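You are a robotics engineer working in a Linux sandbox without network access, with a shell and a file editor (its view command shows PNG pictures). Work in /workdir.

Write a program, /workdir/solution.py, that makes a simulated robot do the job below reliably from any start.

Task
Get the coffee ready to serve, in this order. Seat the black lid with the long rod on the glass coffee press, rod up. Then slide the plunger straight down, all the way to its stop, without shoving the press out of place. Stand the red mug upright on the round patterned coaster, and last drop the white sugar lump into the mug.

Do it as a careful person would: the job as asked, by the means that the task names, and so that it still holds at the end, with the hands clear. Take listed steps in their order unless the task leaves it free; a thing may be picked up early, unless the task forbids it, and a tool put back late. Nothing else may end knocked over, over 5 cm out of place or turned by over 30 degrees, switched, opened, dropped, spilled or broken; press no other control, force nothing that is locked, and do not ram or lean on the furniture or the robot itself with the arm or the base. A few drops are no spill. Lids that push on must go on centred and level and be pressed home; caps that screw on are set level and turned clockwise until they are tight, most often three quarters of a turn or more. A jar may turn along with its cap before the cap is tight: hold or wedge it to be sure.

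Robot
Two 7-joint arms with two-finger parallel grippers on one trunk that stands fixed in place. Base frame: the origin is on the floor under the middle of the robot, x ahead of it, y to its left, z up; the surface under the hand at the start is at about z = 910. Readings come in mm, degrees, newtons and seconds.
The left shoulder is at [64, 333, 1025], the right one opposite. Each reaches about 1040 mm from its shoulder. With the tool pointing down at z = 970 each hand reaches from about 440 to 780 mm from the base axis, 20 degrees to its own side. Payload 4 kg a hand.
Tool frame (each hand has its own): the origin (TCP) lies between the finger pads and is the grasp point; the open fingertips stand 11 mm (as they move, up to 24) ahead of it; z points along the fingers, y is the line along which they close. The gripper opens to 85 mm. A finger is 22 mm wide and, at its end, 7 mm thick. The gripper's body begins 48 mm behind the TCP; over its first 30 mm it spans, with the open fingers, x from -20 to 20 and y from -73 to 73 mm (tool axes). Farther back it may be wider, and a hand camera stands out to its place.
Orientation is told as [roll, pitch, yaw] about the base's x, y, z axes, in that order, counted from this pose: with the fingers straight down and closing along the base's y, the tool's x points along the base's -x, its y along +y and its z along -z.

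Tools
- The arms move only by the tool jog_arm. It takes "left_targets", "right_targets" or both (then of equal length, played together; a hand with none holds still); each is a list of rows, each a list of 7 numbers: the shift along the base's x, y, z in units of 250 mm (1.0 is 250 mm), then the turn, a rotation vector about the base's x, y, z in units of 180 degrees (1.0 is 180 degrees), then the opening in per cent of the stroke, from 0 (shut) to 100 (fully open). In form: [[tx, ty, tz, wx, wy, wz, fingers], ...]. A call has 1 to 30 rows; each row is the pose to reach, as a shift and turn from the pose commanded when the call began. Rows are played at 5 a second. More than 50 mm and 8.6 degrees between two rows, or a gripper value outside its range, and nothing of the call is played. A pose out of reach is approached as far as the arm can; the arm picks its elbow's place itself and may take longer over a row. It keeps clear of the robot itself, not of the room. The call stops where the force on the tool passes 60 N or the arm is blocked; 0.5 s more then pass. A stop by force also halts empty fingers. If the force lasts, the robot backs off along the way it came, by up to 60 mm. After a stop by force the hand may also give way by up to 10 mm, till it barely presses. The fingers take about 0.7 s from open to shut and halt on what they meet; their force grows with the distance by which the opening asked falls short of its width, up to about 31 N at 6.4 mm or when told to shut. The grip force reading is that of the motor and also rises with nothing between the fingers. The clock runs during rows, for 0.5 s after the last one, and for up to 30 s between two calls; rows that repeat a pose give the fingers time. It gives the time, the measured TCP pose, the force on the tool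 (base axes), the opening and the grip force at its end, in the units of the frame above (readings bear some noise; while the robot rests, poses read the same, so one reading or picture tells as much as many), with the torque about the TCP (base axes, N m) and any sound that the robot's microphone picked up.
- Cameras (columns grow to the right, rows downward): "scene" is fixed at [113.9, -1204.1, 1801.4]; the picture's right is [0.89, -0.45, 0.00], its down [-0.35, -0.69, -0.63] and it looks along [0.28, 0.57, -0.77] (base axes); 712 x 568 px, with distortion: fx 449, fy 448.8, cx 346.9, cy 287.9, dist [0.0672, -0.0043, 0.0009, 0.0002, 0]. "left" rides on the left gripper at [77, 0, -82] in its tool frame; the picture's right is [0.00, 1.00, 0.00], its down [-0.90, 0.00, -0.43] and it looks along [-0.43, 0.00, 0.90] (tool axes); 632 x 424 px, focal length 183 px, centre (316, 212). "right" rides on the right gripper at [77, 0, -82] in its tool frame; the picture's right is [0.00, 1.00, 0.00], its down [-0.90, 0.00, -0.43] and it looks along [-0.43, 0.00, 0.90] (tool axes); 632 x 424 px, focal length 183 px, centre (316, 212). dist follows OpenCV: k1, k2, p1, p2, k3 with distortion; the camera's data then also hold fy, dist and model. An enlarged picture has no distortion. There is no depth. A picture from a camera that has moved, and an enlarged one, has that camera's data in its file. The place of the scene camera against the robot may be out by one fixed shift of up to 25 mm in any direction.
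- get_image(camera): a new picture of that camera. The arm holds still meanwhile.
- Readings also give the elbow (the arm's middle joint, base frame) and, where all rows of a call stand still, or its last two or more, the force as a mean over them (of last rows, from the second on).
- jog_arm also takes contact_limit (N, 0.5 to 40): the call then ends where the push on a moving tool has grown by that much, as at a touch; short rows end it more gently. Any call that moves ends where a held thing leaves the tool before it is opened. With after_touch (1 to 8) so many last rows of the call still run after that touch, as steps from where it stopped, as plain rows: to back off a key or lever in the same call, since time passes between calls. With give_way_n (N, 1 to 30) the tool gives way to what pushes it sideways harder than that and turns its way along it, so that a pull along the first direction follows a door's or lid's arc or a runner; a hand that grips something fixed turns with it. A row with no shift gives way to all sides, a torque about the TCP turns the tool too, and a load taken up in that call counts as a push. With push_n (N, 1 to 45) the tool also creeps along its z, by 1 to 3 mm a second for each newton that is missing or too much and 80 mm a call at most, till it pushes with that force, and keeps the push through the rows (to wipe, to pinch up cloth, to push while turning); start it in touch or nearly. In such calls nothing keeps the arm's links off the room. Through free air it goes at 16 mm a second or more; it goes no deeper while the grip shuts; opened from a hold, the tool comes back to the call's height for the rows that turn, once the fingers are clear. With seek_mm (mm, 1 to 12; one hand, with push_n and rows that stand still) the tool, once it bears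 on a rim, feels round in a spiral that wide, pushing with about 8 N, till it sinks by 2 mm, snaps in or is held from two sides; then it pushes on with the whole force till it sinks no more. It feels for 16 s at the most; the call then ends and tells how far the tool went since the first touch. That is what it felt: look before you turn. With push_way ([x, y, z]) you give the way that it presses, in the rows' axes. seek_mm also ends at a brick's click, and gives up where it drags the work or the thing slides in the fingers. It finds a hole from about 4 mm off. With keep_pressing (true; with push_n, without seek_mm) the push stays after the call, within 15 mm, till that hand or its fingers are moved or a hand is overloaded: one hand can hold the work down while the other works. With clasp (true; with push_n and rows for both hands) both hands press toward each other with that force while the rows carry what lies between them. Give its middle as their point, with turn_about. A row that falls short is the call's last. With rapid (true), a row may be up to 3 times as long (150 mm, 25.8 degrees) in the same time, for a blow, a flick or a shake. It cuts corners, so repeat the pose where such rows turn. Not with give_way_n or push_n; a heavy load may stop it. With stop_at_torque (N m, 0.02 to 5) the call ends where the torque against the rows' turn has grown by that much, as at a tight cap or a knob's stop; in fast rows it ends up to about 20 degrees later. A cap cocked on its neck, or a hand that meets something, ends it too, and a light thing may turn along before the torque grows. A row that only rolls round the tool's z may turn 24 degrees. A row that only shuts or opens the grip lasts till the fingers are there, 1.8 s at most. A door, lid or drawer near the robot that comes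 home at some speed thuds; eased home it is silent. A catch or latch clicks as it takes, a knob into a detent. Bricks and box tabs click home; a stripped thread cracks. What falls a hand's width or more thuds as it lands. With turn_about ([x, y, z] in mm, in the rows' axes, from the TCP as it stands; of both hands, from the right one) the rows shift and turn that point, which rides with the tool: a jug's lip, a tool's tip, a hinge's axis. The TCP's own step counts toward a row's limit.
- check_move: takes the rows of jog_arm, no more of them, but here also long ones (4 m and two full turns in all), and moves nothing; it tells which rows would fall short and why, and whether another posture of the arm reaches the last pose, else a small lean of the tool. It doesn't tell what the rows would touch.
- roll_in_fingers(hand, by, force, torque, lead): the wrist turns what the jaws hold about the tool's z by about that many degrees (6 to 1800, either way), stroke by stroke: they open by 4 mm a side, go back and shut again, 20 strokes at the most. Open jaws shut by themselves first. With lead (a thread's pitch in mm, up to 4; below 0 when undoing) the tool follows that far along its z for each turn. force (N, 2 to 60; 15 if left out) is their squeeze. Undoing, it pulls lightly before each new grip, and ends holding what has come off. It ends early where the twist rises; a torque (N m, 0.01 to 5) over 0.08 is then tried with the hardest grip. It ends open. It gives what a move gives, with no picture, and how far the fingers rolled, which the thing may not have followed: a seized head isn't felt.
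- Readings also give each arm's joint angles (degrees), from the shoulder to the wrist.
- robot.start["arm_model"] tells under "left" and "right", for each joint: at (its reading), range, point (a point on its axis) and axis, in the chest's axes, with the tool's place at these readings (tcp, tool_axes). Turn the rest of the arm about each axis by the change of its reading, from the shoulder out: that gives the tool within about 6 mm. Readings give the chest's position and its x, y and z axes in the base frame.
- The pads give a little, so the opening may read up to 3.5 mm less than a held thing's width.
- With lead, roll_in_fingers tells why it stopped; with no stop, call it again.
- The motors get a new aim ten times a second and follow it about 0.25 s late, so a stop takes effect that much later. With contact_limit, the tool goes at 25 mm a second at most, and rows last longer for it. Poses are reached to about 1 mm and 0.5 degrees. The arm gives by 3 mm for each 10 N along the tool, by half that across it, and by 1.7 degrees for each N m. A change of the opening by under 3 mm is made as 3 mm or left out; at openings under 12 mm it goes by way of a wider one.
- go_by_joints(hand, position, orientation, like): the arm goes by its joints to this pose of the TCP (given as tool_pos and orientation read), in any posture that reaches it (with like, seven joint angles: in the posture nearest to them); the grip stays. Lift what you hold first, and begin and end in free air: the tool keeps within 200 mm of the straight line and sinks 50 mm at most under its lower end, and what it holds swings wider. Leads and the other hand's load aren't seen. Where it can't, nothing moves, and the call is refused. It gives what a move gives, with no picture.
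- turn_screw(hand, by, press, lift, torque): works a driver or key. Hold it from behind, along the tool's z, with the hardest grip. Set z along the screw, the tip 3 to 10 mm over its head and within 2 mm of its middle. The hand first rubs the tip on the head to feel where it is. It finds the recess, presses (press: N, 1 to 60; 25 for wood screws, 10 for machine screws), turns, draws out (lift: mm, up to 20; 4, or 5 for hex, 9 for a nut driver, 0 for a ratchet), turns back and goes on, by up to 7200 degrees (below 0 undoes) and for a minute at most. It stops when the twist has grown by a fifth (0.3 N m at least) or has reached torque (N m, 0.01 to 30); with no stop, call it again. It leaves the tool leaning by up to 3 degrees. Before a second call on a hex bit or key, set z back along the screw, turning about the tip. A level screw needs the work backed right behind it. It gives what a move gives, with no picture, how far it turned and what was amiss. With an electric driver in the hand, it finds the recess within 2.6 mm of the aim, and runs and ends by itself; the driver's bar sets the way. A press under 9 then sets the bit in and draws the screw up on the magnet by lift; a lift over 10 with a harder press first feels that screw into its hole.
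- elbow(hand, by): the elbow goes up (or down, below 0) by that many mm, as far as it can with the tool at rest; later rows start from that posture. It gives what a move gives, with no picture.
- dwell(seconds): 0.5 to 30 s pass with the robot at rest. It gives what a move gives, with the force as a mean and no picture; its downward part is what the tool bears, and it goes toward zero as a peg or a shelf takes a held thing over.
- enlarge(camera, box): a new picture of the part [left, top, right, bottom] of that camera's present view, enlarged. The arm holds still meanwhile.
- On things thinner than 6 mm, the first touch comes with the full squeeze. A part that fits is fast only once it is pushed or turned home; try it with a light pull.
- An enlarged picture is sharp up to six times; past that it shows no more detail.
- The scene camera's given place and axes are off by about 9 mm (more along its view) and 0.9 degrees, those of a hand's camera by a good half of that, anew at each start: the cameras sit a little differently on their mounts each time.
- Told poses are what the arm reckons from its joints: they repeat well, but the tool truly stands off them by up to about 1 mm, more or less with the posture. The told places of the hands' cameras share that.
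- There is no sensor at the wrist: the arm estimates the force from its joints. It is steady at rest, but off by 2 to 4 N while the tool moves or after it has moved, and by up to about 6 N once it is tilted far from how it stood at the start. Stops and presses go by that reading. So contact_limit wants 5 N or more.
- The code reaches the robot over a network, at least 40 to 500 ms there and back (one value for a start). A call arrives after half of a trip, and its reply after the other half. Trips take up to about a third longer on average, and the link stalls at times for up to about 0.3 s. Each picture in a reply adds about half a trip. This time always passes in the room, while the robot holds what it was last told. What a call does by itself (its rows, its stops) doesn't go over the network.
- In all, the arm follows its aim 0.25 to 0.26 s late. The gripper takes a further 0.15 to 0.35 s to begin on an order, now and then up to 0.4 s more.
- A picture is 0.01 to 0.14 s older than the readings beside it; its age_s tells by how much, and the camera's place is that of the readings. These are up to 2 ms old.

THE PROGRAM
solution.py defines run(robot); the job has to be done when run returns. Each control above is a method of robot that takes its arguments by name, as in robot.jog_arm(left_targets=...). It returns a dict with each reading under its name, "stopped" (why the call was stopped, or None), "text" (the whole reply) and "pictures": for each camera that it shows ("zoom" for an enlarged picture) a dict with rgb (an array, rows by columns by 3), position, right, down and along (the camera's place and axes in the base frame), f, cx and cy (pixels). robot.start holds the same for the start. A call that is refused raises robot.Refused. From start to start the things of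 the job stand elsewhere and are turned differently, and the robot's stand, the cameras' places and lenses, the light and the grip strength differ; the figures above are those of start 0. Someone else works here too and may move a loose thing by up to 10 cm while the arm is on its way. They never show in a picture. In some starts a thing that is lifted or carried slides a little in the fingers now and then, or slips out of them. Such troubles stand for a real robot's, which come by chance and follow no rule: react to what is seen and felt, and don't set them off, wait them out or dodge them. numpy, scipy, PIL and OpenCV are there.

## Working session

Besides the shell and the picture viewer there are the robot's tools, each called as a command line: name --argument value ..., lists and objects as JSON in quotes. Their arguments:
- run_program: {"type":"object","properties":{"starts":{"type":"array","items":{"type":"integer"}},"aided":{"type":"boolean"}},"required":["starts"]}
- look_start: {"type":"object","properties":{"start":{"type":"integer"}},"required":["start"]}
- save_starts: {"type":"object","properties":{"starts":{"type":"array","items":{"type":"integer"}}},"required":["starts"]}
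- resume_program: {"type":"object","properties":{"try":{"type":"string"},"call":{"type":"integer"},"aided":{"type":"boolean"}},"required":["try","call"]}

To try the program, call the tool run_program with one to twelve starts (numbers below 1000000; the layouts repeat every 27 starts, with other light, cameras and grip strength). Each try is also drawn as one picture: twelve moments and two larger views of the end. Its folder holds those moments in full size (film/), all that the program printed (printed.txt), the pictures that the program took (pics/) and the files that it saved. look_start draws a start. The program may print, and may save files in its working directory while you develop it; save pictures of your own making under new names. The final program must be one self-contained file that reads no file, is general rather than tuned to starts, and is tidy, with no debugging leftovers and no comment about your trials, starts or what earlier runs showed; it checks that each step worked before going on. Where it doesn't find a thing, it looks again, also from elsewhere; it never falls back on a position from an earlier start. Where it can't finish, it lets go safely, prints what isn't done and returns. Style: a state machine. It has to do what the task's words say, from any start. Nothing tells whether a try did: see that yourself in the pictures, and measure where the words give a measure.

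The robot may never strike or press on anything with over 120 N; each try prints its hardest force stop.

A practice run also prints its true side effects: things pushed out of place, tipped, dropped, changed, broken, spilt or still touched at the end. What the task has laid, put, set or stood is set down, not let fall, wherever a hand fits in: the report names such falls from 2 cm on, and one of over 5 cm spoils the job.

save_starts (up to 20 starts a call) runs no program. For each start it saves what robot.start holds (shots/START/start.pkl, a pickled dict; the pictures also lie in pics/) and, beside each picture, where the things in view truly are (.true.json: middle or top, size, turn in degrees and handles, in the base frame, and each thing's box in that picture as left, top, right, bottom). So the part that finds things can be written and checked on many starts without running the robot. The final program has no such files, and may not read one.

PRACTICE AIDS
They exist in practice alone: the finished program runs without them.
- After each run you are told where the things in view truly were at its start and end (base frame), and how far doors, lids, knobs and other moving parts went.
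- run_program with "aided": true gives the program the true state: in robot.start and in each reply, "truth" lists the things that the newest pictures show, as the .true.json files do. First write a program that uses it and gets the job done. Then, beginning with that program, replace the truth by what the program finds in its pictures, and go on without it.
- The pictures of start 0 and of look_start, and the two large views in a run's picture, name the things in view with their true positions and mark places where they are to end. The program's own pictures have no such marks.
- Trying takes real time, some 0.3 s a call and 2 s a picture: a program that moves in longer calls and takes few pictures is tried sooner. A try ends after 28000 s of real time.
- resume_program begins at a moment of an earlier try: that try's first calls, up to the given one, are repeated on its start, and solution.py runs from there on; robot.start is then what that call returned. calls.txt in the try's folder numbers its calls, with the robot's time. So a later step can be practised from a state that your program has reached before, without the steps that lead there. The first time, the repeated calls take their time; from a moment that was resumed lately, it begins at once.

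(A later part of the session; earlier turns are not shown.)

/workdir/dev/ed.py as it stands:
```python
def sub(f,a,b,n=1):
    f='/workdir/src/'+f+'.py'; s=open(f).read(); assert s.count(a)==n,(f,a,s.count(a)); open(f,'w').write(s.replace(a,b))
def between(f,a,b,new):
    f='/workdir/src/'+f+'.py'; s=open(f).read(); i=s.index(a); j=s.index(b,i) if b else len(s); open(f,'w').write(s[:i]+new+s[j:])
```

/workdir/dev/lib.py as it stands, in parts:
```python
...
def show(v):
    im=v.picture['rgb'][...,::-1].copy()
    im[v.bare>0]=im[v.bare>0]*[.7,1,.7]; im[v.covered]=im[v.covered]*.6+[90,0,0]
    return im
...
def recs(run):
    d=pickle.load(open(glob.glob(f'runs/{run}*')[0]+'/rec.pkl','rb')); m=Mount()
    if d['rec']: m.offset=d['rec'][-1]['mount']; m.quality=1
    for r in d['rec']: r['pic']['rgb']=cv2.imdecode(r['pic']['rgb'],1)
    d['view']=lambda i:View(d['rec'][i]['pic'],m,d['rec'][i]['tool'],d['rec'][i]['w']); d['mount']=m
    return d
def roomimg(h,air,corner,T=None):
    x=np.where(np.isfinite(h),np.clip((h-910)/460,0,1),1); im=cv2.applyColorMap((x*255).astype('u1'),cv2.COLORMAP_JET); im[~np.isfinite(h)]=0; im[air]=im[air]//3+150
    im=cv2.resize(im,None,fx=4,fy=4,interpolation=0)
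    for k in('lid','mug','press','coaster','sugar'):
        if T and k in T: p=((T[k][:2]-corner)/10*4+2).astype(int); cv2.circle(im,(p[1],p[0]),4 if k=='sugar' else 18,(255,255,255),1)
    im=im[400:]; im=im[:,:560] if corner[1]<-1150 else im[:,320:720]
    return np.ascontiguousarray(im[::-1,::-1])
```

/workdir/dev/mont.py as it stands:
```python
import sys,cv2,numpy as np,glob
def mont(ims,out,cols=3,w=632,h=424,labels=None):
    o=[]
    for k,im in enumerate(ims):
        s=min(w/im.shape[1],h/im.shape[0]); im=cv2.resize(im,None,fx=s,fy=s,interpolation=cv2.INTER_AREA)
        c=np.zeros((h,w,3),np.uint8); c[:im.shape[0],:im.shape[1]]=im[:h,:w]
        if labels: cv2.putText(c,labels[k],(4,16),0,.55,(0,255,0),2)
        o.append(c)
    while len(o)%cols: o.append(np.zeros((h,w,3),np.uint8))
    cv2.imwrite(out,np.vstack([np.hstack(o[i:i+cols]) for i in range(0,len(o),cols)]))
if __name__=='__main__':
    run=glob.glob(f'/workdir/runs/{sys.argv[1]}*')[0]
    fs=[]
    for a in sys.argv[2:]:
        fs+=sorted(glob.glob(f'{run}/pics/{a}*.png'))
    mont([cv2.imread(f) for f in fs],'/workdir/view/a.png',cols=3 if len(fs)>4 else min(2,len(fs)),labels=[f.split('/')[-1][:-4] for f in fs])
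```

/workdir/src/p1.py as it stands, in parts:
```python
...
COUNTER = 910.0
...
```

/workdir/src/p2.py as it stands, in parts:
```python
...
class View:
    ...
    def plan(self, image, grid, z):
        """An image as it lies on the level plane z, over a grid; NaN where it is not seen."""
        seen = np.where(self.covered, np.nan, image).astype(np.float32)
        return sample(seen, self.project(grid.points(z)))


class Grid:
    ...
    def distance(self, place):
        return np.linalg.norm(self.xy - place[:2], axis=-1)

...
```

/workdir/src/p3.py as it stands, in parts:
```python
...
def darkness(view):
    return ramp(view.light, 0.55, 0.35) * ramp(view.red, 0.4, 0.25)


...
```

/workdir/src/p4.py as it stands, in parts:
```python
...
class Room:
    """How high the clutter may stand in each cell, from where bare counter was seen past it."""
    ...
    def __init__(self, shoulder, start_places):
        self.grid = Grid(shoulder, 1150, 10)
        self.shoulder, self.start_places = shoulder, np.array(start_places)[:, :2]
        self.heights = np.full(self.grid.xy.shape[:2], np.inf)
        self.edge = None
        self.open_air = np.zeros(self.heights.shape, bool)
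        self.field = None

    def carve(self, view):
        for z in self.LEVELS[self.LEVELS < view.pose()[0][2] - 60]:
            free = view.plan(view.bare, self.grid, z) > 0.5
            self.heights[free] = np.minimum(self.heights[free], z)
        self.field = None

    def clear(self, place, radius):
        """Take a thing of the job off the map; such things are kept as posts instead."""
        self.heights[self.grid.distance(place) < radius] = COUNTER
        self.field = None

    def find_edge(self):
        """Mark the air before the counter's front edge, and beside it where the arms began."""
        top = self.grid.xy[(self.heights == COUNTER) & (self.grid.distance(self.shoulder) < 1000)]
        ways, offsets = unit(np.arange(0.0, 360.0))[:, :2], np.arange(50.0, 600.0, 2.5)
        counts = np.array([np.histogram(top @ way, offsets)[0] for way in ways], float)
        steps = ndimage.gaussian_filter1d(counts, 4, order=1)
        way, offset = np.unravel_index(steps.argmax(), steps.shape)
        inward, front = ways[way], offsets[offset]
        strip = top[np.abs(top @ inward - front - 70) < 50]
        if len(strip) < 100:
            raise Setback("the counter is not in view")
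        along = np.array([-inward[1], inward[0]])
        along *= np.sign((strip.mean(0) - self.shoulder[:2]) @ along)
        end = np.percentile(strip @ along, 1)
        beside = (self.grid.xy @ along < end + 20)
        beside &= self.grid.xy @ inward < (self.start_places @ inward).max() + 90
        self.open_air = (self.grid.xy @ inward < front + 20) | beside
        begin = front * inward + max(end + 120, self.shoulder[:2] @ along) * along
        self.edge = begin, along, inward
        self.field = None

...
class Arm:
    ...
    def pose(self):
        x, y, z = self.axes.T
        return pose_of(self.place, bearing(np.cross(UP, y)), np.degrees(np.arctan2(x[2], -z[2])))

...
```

View /workdir/view/a.png

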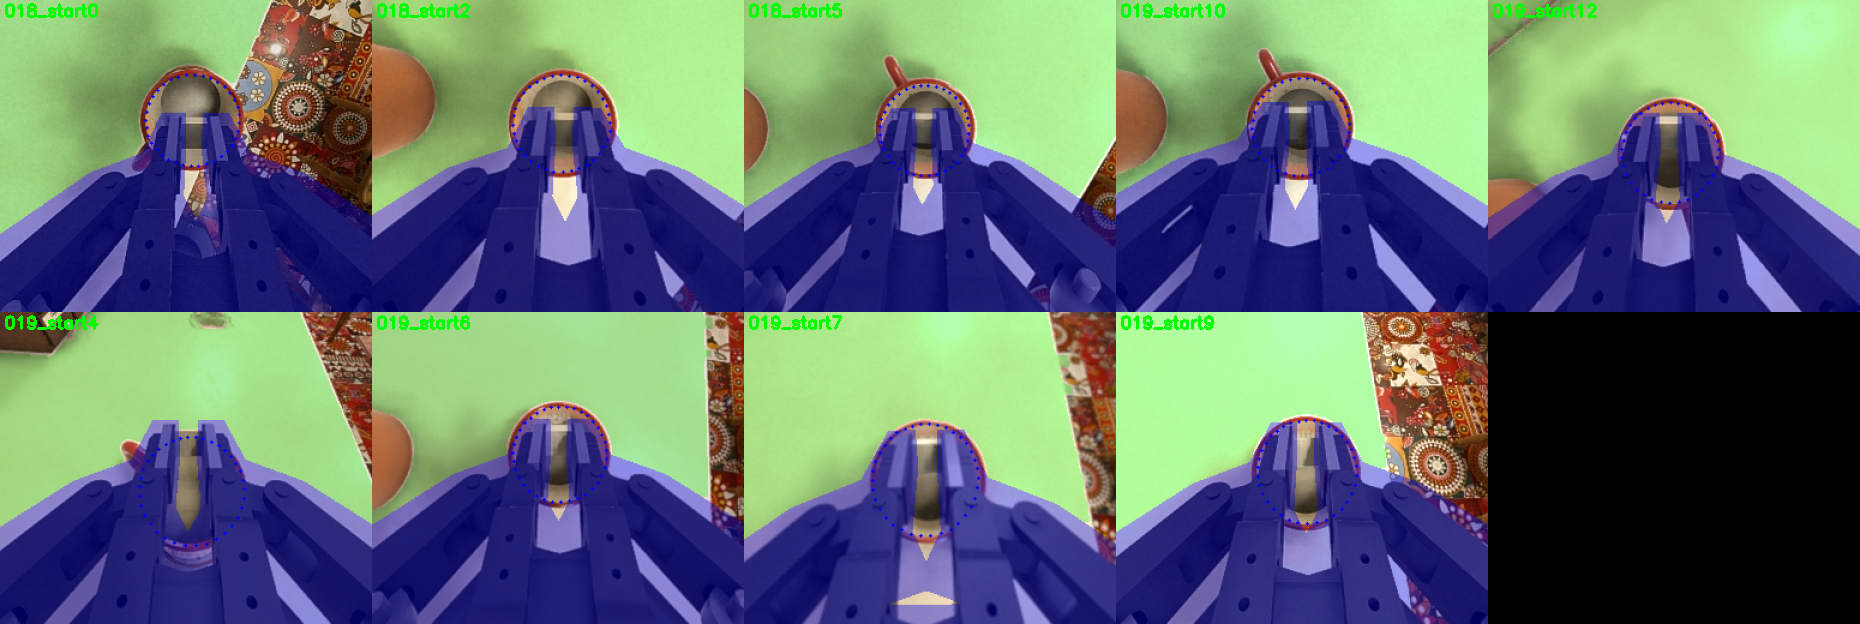

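```bash
cd /workdir && for s in 8 11; do echo "--- $s"; awk '/== pick_lid/{f=1} /== plunge/{f=0} f' runs/019_start$s/log.txt | grep -v "  jog\|  go_\|route" | grep -v "f183" | cut -c1-130 | head -50; done
```

```text
--- 8
36 == pick_lid
47 pic 7 [ 370.8 -502.2 1121.   -28.8   15. ] f745 q0.97
47 brim [ 417.7 -527.9  928.6] err [ 0.7 -0.9  1.6] lid-press [ -97.8 -234.8  -62. ]
47 measure lid True [ 417.7 -527.9  910. ] err [ 0.7 -0.9]
54 pic 9 [ 399.  -305.5 1148.9    4.9   35.2] f730 q0.97
54 measure press True [ 515.8 -292.7  910. ] err [ 1.1 -0.5]
61 pic 11 [ 516.1 -292.4 1186.    34.9   34.9] f780 q0.97
61 measure press True [ 515.4 -291.6  910. ] err [0.7 0.6]
71 pic 13 [ 417.6 -528.4 1133.6  -29.    35. ] f807 q0.97
71 brim [ 417.1 -528.2  928.5] err [ 0.1 -1.2  1.5] lid-press [ -97.8 -234.8  -62. ]
71 measure lid True [ 417.1 -528.2  910. ] err [ 0.1 -1.2]
80 pic 15 [ 417.3 -528.2 1033.3  -28.9   35. ] f547 q0.97
80 brim [ 417.4 -527.2  928.7] err [ 0.4 -0.2  1.7] lid-press [ -97.8 -234.8  -62. ]
86 == seat_lid
99 pic 17 [ 516.1 -292.3 1221.7   35.3   35. ] f561 q0.97
99 brim None err None lid-press [-13.8 -10.8 125. ]
99 SETBACK the lid has shifted in the fingers
99 == recover
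123 TRUTH moved lid [ 395. -516.  935.] -> [ 392. -515.  931.]
123 TRUTH moved rod [ 401. -521. 1004.] -> [ 392. -514. 1001.]
127 == pick_lid
129 pic 19 [ 370.4 -501.7 1122.1  -29.3   15.2] f750 q0.97
129 brim [ 392.5 -515.1  930.1] err [ 0.5 -0.1  2.1] lid-press [-122.8 -222.8  -61. ]
129 measure lid True [ 392.5 -515.1  910. ] err [ 0.5 -0.1]
137 pic 21 [ 480.1 -295.1 1153.8    5.    25.1] f667 q0.97
137 measure press True [ 515.5 -292.6  910. ] err [ 0.8 -0.4]
140 pic 23 [ 515.6 -292.6 1186.6    5.4   34.8] f780 q0.97
140 measure press True [ 515.6 -292.5  910. ] err [ 0.8 -0.3]
148 pic 25 [ 392.6 -515.1 1133.1  -28.8   35.1] f813 q0.97
148 brim [ 392.8 -515.6  929.5] err [ 0.8 -0.6  1.5] lid-press [-122.8 -222.8  -61. ]
148 measure lid True [ 392.8 -515.6  910. ] err [ 0.8 -0.6]
157 pic 27 [ 392.6 -515.3 1032.6  -28.8   35.1] f545 q0.97
157 brim [ 392.7 -515.   930.2] err [ 0.7 -0.   2.2] lid-press [-122.8 -222.8  -61. ]
163 == seat_lid
175 pic 29 [ 515.5 -292.7 1221.3    5.1   35.2] f555 q0.97
175 brim [ 503.1 -293.9 1097.6] err [0.1 0.1 1.6] lid-press [-11.8  -1.8 107. ]
175 SETBACK the lid has shifted in the fingers
175 == recover
207 == pick_lid
209 pic 31 [ 346.2 -490.  1121.   -29.    14.9] f745 q0.97
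209 brim [ 380.2 -509.4  929.5] err [ 0.2 -0.4  1.5] lid-press [-134.8 -216.8  -61. ]
209 measure lid True [ 380.2 -509.4  910. ] err [ 0.2 -0.4]
217 pic 33 [ 480.3 -295.7 1153.8    5.1   25.1] f667 q0.97
217 measure press True [ 515.5 -292.6  910. ] err [ 0.7 -0.4]
221 pic 35 [ 515.4 -293.2 1186.7    5.2   35. ] f780 q0.97
221 measure press True [ 516.  -292.8  910. ] err [ 1.2 -0.6]
228 pic 37 [ 380.3 -508.8 1133.   -29.1   35. ] f807 q0.97
228 brim [ 380.8 -509.7  929.7] err [ 0.8 -0.7  1.7] lid-press [-134.8 -216.8  -61. ]
228 measure lid True [ 380.8 -509.7  910. ] err [ 0.8 -0.7]
237 pic 39 [ 381.  -509.1 1033.7  -29.1   35. ] f545 q0.97
--- 11
36 == pick_lid
48 pic 7 [ 364.9 -593.3 1121.4  -40.9   15. ] f752 q0.90
48 brim [ 404.3 -629.3  928. ] err [ 1.3 -0.3  1. ] lid-press [-111.8 -336.8  -62. ]
48 measure lid True [ 404.3 -629.3  910. ] err [ 1.3 -0.3]
56 pic 9 [ 401.1 -304.8 1149.4    5.    35.2] f752 q0.90
56 measure press False None err None
74 leads {'lid': [([406.0, -627.0], 3)], 'press': [([516.0, -297.0], 5)], 'mug': [([578.0, -684.0], 2)], 'coaster': [([534.0, -868
90 pic 14 [ 399.8 -306.6 1149.3    4.6   34.9] f745 q0.90
90 measure press True [ 516.  -291.7  910. ] err [1.2 0.5]
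98 pic 16 [ 516.  -291.6 1186.    40.1   35.2] f798 q0.90
98 measure press True [ 515.7 -291.4  910. ] err [0.9 0.9]
108 pic 18 [ 404.6 -629.1 1133.8  -41.2   35. ] f824 q0.90
108 brim [ 404.2 -629.3  928.3] err [ 1.2 -0.3  1.3] lid-press [-111.8 -336.8  -62. ]
108 measure lid True [ 404.2 -629.3  910. ] err [ 1.2 -0.3]
117 pic 20 [ 403.2 -629.7 1033.5  -41.2   35. ] f563 q0.90
117 brim [ 403.7 -629.3  928.6] err [ 0.7 -0.3  1.6] lid-press [-111.8 -336.8  -62. ]
122 == seat_lid
135 pic 22 [ 516.  -291.9 1220.9   40.5   35.3] f574 q0.90
135 brim [ 516.3 -291.3 1115.9] err [0.3 0.7 0.9] lid-press [  1.2   0.2 126. ]
135 unmoved 1006 2006 429
135 SETBACK the press no longer stands where it was measured
135 == recover
160 == pick_lid
162 pic 24 [ 363.7 -594.3 1121.5  -41.2   14.9] f754 q0.90
162 brim [ 403.9 -629.9  927.8] err [0.9 0.1 0.8] lid-press [-111.8 -337.8  -62. ]
162 measure lid True [ 403.9 -629.9  910. ] err [0.9 0.1]
171 pic 26 [ 480.7 -294.3 1153.6    5.4   25. ] f679 q0.90
171 measure press True [ 515.9 -291.3  910. ] err [1.2 0.9]
174 pic 28 [ 515.4 -291.9 1186.9    5.    34.9] f798 q0.90
174 measure press True [ 516.  -291.9  910. ] err [1.2 0.3]
183 pic 30 [ 404.2 -629.9 1133.5  -41.1   34.6] f824 q0.90
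183 brim [ 403.9 -630.4  927.6] err [ 0.9 -0.4  0.6] lid-press [-111.8 -337.8  -62. ]
183 measure lid True [ 403.9 -630.4  910. ] err [ 0.9 -0.4]
192 pic 32 [ 404.4 -630.3 1033.   -41.    34.6] f560 q0.90
192 brim [ 403.7 -630.1  928.6] err [ 0.7 -0.1  1.6] lid-press [-111.8 -337.8  -62. ]
197 == seat_lid
212 pic 34 [ 516.2 -291.3 1221.1    5.2   35.1] f577 q0.90
212 brim [ 509.8 -291.5 1114.2] err [-0.2  0.5  1.2] lid-press [ -4.8   0.2 124. ]
212 SETBACK the lid has shifted in the fingers
212 == recover
237 == pick_lid
239 pic 36 [ 363.7 -594.4 1121.8  -41.2   14.8] f752 q0.90
239 brim [ 399.8 -625.7  928.7] err [0.8 0.3 0.7] lid-press [-115.8 -333.8  -61. ]
239 measure lid True [ 399.8 -625.7  910. ] err [0.8 0.3]
247 pic 38 [ 480.6 -295.5 1153.5    5.2   25.1] f679 q0.90
247 measure press True [ 516.2 -291.1  910. ] err [1.4 1.1]
250 pic 40 [ 516.1 -290.3 1186.2    5.2   34.7] f796 q0.90
250 measure press True [ 515.9 -291.3  910. ] err [1.2 0.9]
260 pic 42 [ 399.7 -626.4 1133.   -41.1   35. ] f824 q0.90
260 brim [ 399.6 -626.6  928.7] err [ 0.6 -0.6  0.7] lid-press [-115.8 -333.8  -61. ]
```

```bash
cd /workdir && cat > dev/t1.py <<'E'
exec(open('dev/lib.py').read())
ims=[];lab=[]
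d=recs('019_start11')
for i in (15,21,27,33,8,9):
    v=d['view'](i); ims.append(show(v)); lab.append(f'{i} dark{darkness(v).mean():.2f}')
mont(ims,'view/a.png',3,632,424,lab)
E
python dev/t1.py; grep -h unmoved runs/01[89]*/log.txt | tr '\n' ';'
```

```text
112 unmoved 23 2337 2310;116 unmoved 45 2012 1646;223 unmoved 75 3307 3311;120 unmoved 39 2901 2809;98 unmoved 13 2432 2241;120 unmoved 25 3000 2847;108 unmoved 115 1918 1568;135 unmoved 1006 2006 429;288 unmoved 89 2503 2750;90 unmoved 24 2233 2141;99 unmoved 43 2204 1916;99 unmoved 37 2890 2922;99 unmoved 58 2885 2876;94 unmoved 83 3746 3539;256 unmoved 34 1775 1341;91 unmoved 98 3312 3433;
```

View /workdir/view/a.png

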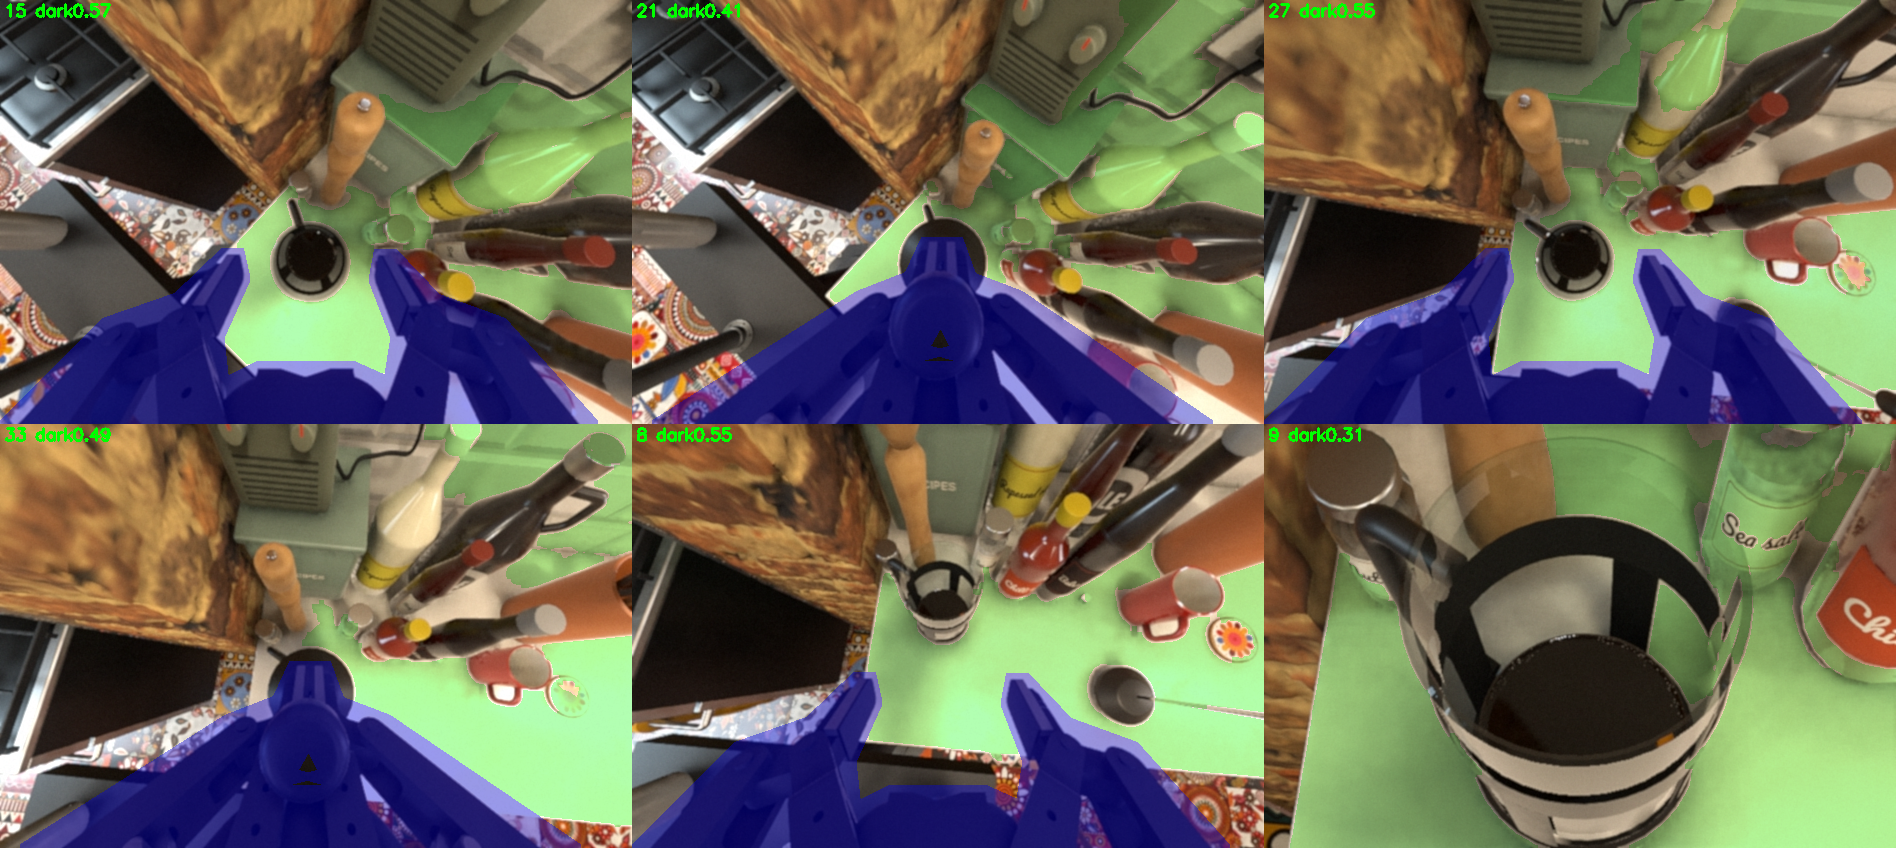

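```bash
cd /workdir && for s in 7 10 12; do awk '/unmoved/{f=1} /== plunge/{f=0} f' runs/019_start$s/log.txt | grep -v "pic " | sed 's/ q \[[^]]*\]//' | cut -c1-150; echo; done
```

```text
94 unmoved 83 3746 3539
97     jog [ 342.4  465.4 1209.3] F [0. 1. 2.] w 4.9  
98     jog [ 341.9  465.8 1202.3] F [0. 1. 1.] w 4.9  
100     jog [ 342.   466.2 1194.2] F [ 0. -0.  2.] w 4.9 12 
100 brim [ 342.   465.3 1088.8] err [-0.  -0.7  0.8] lid-press [-0.2  1.2 99. ]
102     jog [ 342.3  466.  1186.8] F [ 1. -1.  7.] w 4.9 10 
105     jog [ 342.5  466.1 1186.8] F [1. 0. 4.] w 85.0  
108     jog [ 343.   466.5 1283. ] F [1. 1. 1.] w 85.0  

108 unmoved 115 1918 1568
111     jog [ 514.4 -291.9 1208.8] F [ 1. -1.  1.] w 4.8  
113     jog [ 514.9 -291.8 1201.6] F [-0. -1.  1.] w 4.8  
114     jog [ 514.7 -291.9 1193.3] F [-0.  1.  1.] w 4.8 12 
114 brim [ 514.6 -291.6 1088.8] err [-0.4  0.4  0.8] lid-press [ 0.2  0.2 99. ]
117     jog [ 515.2 -291.6 1185.8] F [ 0. -0.  4.] w 4.8 10 
119     jog [ 515.1 -291.  1183.8] F [-1.  0.  0.] w 85.2  
122     jog [ 514.9 -291.1 1283.1] F [-1.  0. -2.] w 85.2  

90 unmoved 24 2233 2141
93     jog [ 515.8 -291.3 1207.9] F [ 0. -2. -0.] w 4.8  
95     jog [ 516.2 -291.  1201.2] F [ 0. -1. -0.] w 4.8  
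97     jog [ 514.9 -291.1 1197.2] F [-0. -2.  6.] w 4.8 12 
97 brim [ 516.7 -290.9 1093.3] err [0.7 0.1 2.3] lid-press [  1.2   1.2 102. ]
99     jog [ 516.1 -291.8 1216.9] F [-1. -2.  2.] w 4.8  
99 brim [ 517.1 -291.5 1113. ] err [0.1 0.5 2. ] lid-press [  2.2   0.2 122. ]
99 unmoved 43 2204 1916
102     jog [ 514.5 -291.8 1207.9] F [-1. -2.  2.] w 4.8  
104     jog [ 514.1 -291.8 1200.8] F [-0. -1.  2.] w 4.8  
105     jog [ 513.6 -292.5 1193. ] F [ 0. -2.  1.] w 4.8 12 
105 brim [ 514.6 -292.2 1089.1] err [ 0.6 -0.2  2.1] lid-press [-0.8  0.2 98. ]
107     jog [ 514.4 -292.3 1186. ] F [ 2. -0.  5.] w 4.8 10 
110     jog [ 514.3 -292.2 1185.8] F [ 1. -1.  1.] w 85.2  
113     jog [ 513.9 -292.2 1282. ] F [-0. -3.  1.] w 85.2  
```

```bash
cd /workdir && cat > dev/t6.py <<'E'
exec(open('dev/lib.py').read())
ims=[];lab=[]
for run in sys.argv[1:]:
    d=recs(run); sh=np.array([64,333 if d['side']=='left' else -333,1025.]); room=Room(sh,[sh])
    for i,r in enumerate(d['rec'][:48]):
        if r['pic']['f']<200 and not r['load']: room.carve(d['view'](i))
    im=roomimg(room.heights,d['room'][1],room.grid.corner,d['rec'][6]['T']); ims.append(im[120:520]); lab.append(run)
mont(ims,'view/a.png',4,480,400,lab)
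E
python dev/t6.py 019_start4 019_start7 019_start9 019_start6 019_start8 019_start10 019_start11 019_start12
```

```text
(no output)
```

View /workdir/view/a.png

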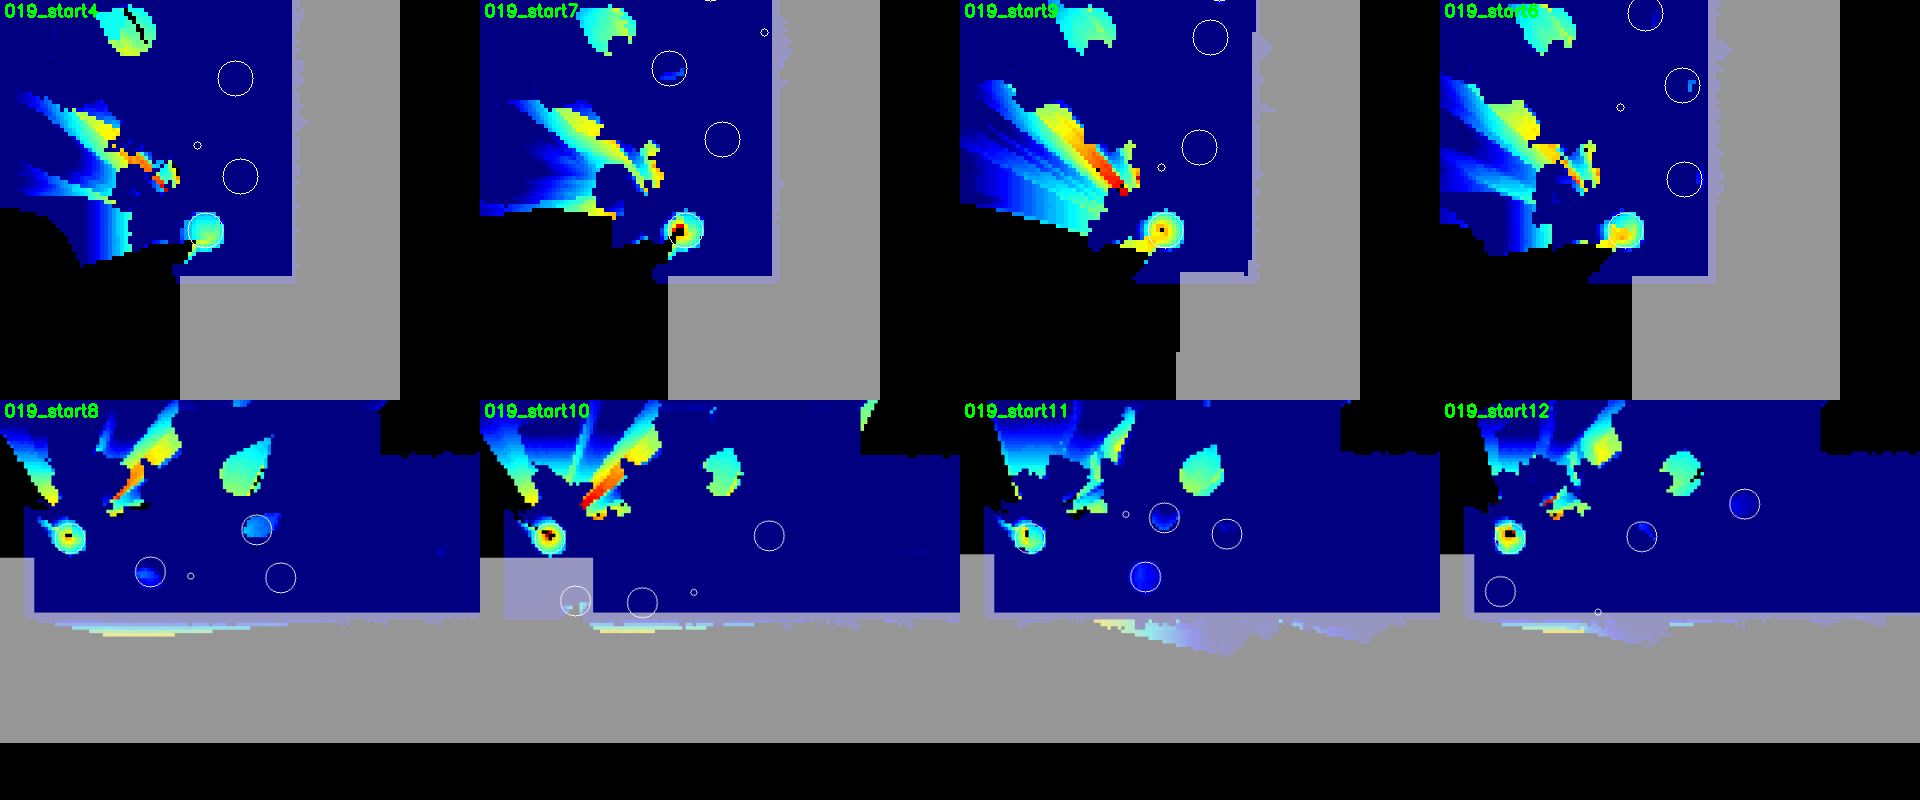

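```bash
cd /workdir && cat > /tmp/e.py <<'E'
exec(open('dev/ed.py').read())
between('p4','    def carve(self, view):','    def find_edge','''    def carve(self, view):
        """Clutter ends below the first long run of free cells; a pale label gives no such run."""
        for level, z in enumerate(self.LEVELS[self.LEVELS < view.pose()[0][2] - 40]):
            self.free[..., level] |= view.plan(view.bare, self.grid, z) > 0.5
        runs = ndimage.minimum_filter1d(self.free, 9, origin=-4, mode="constant")
        tops = np.where(runs.any(2), self.LEVELS[runs.argmax(2)], np.inf)
        self.heights = np.minimum(self.heights, tops)
        self.field = None

    def clear(self, place, radius, below=np.inf):
        """Take a thing of the job off the map; such things are kept as posts instead."""
        self.heights[(self.grid.distance(place) < radius) & (self.heights <= below)] = COUNTER
        self.field = None

''')
sub('p4','''        self.edge = None
''','''        self.free = np.zeros((*self.heights.shape, len(self.LEVELS)), bool)
        self.edge = None
''')
E
python /tmp/e.py; sed -n 5,36p src/p4.py; python -c "
from scipy import ndimage; import numpy as np
a=np.array([0,1,1,1,1,1,1,1,1,1,1,0,1],bool); print(ndimage.minimum_filter1d(a,9,origin=-4,mode='constant'))"
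sed -i "s/d\['rec'\]\[:48\]/d['rec'][:int(os.environ.get('N',48))]/; s/^ims=/import os\nims=/" dev/t6.py
python dev/t6.py 019_start4 019_start7 019_start9 019_start6 019_start8 019_start10 019_start11 019_start12; cp view/a.png view/b.png; N=10 python dev/t6.py 019_start4 019_start7 019_start9 019_start6 019_start8 019_start10 019_start11 019_start12; python -c "
import cv2,numpy as np
a,b=cv2.imread('view/a.png'),cv2.imread('view/b.png'); cv2.imwrite('view/a.png',np.vstack([a[:300],a[400:650],b[:300],b[400:650]]))"
```

```text
class Room:
    """How high the clutter may stand in each cell, from where bare counter was seen past it."""

    LEVELS = COUNTER + np.arange(0.0, 461.0, 10.0)

    def __init__(self, shoulder, start_places):
        self.grid = Grid(shoulder, 1150, 10)
        self.shoulder, self.start_places = shoulder, np.array(start_places)[:, :2]
        self.heights = np.full(self.grid.xy.shape[:2], np.inf)
        self.free = np.zeros((*self.heights.shape, len(self.LEVELS)), bool)
        self.edge = None
        self.open_air = np.zeros(self.heights.shape, bool)
        self.field = None

    def carve(self, view):
        """Clutter ends below the first long run of free cells; a pale label gives no such run."""
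        for level, z in enumerate(self.LEVELS[self.LEVELS < view.pose()[0][2] - 40]):
            self.free[..., level] |= view.plan(view.bare, self.grid, z) > 0.5
        runs = ndimage.minimum_filter1d(self.free, 9, origin=-4, mode="constant")
        tops = np.where(runs.any(2), self.LEVELS[runs.argmax(2)], np.inf)
        self.heights = np.minimum(self.heights, tops)
        self.field = None

    def clear(self, place, radius, below=np.inf):
        """Take a thing of the job off the map; such things are kept as posts instead."""
        self.heights[(self.grid.distance(place) < radius) & (self.heights <= below)] = COUNTER
        self.field = None

    def find_edge(self):
        """Mark the air before the counter's front edge, and beside it where the arms began."""
[False  True  True False False False False False False False False False
 False]
```

View /workdir/view/a.png

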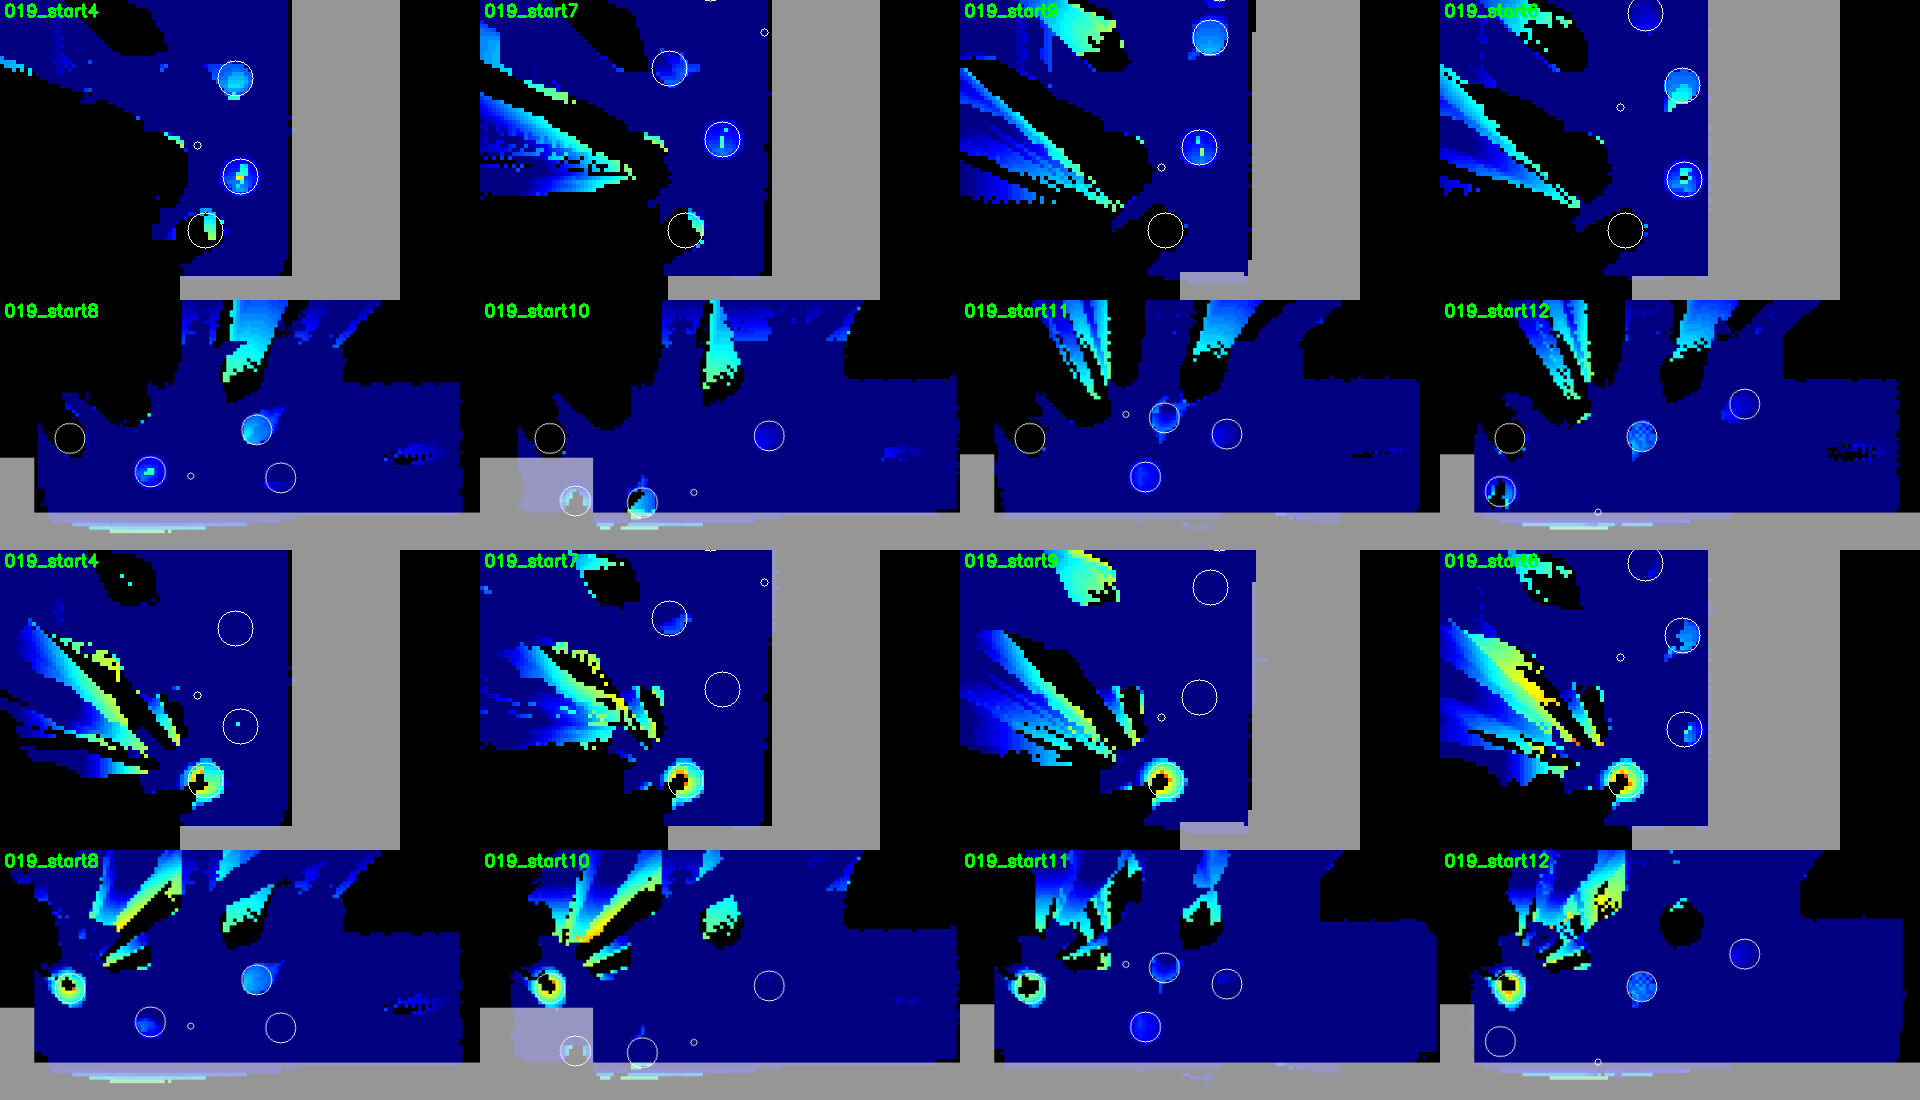

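```bash
cd /workdir && cat > /tmp/e.py <<'E'
exec(open('dev/ed.py').read())
sub('p4','''        runs = ndimage.minimum_filter1d(self.free, 9, origin=-4, mode="constant")
''','''        seldom_seen = self.LEVELS > COUNTER + 200
        runs = self.free & ndimage.minimum_filter1d(self.free | seldom_seen, 9, origin=-4)
''')
E
python /tmp/e.py; R="019_start4 019_start7 019_start9 019_start6 019_start8 019_start10 019_start11 019_start12"
N=34 python dev/t6.py $R; cp view/a.png view/b.png; N=6 python dev/t6.py $R; python -c "
import cv2,numpy as np
a,b=cv2.imread('view/a.png'),cv2.imread('view/b.png'); cv2.imwrite('view/a.png',np.vstack([a[:300],a[400:650],b[:300],b[400:650]]))"
```

```text
(no output)
```

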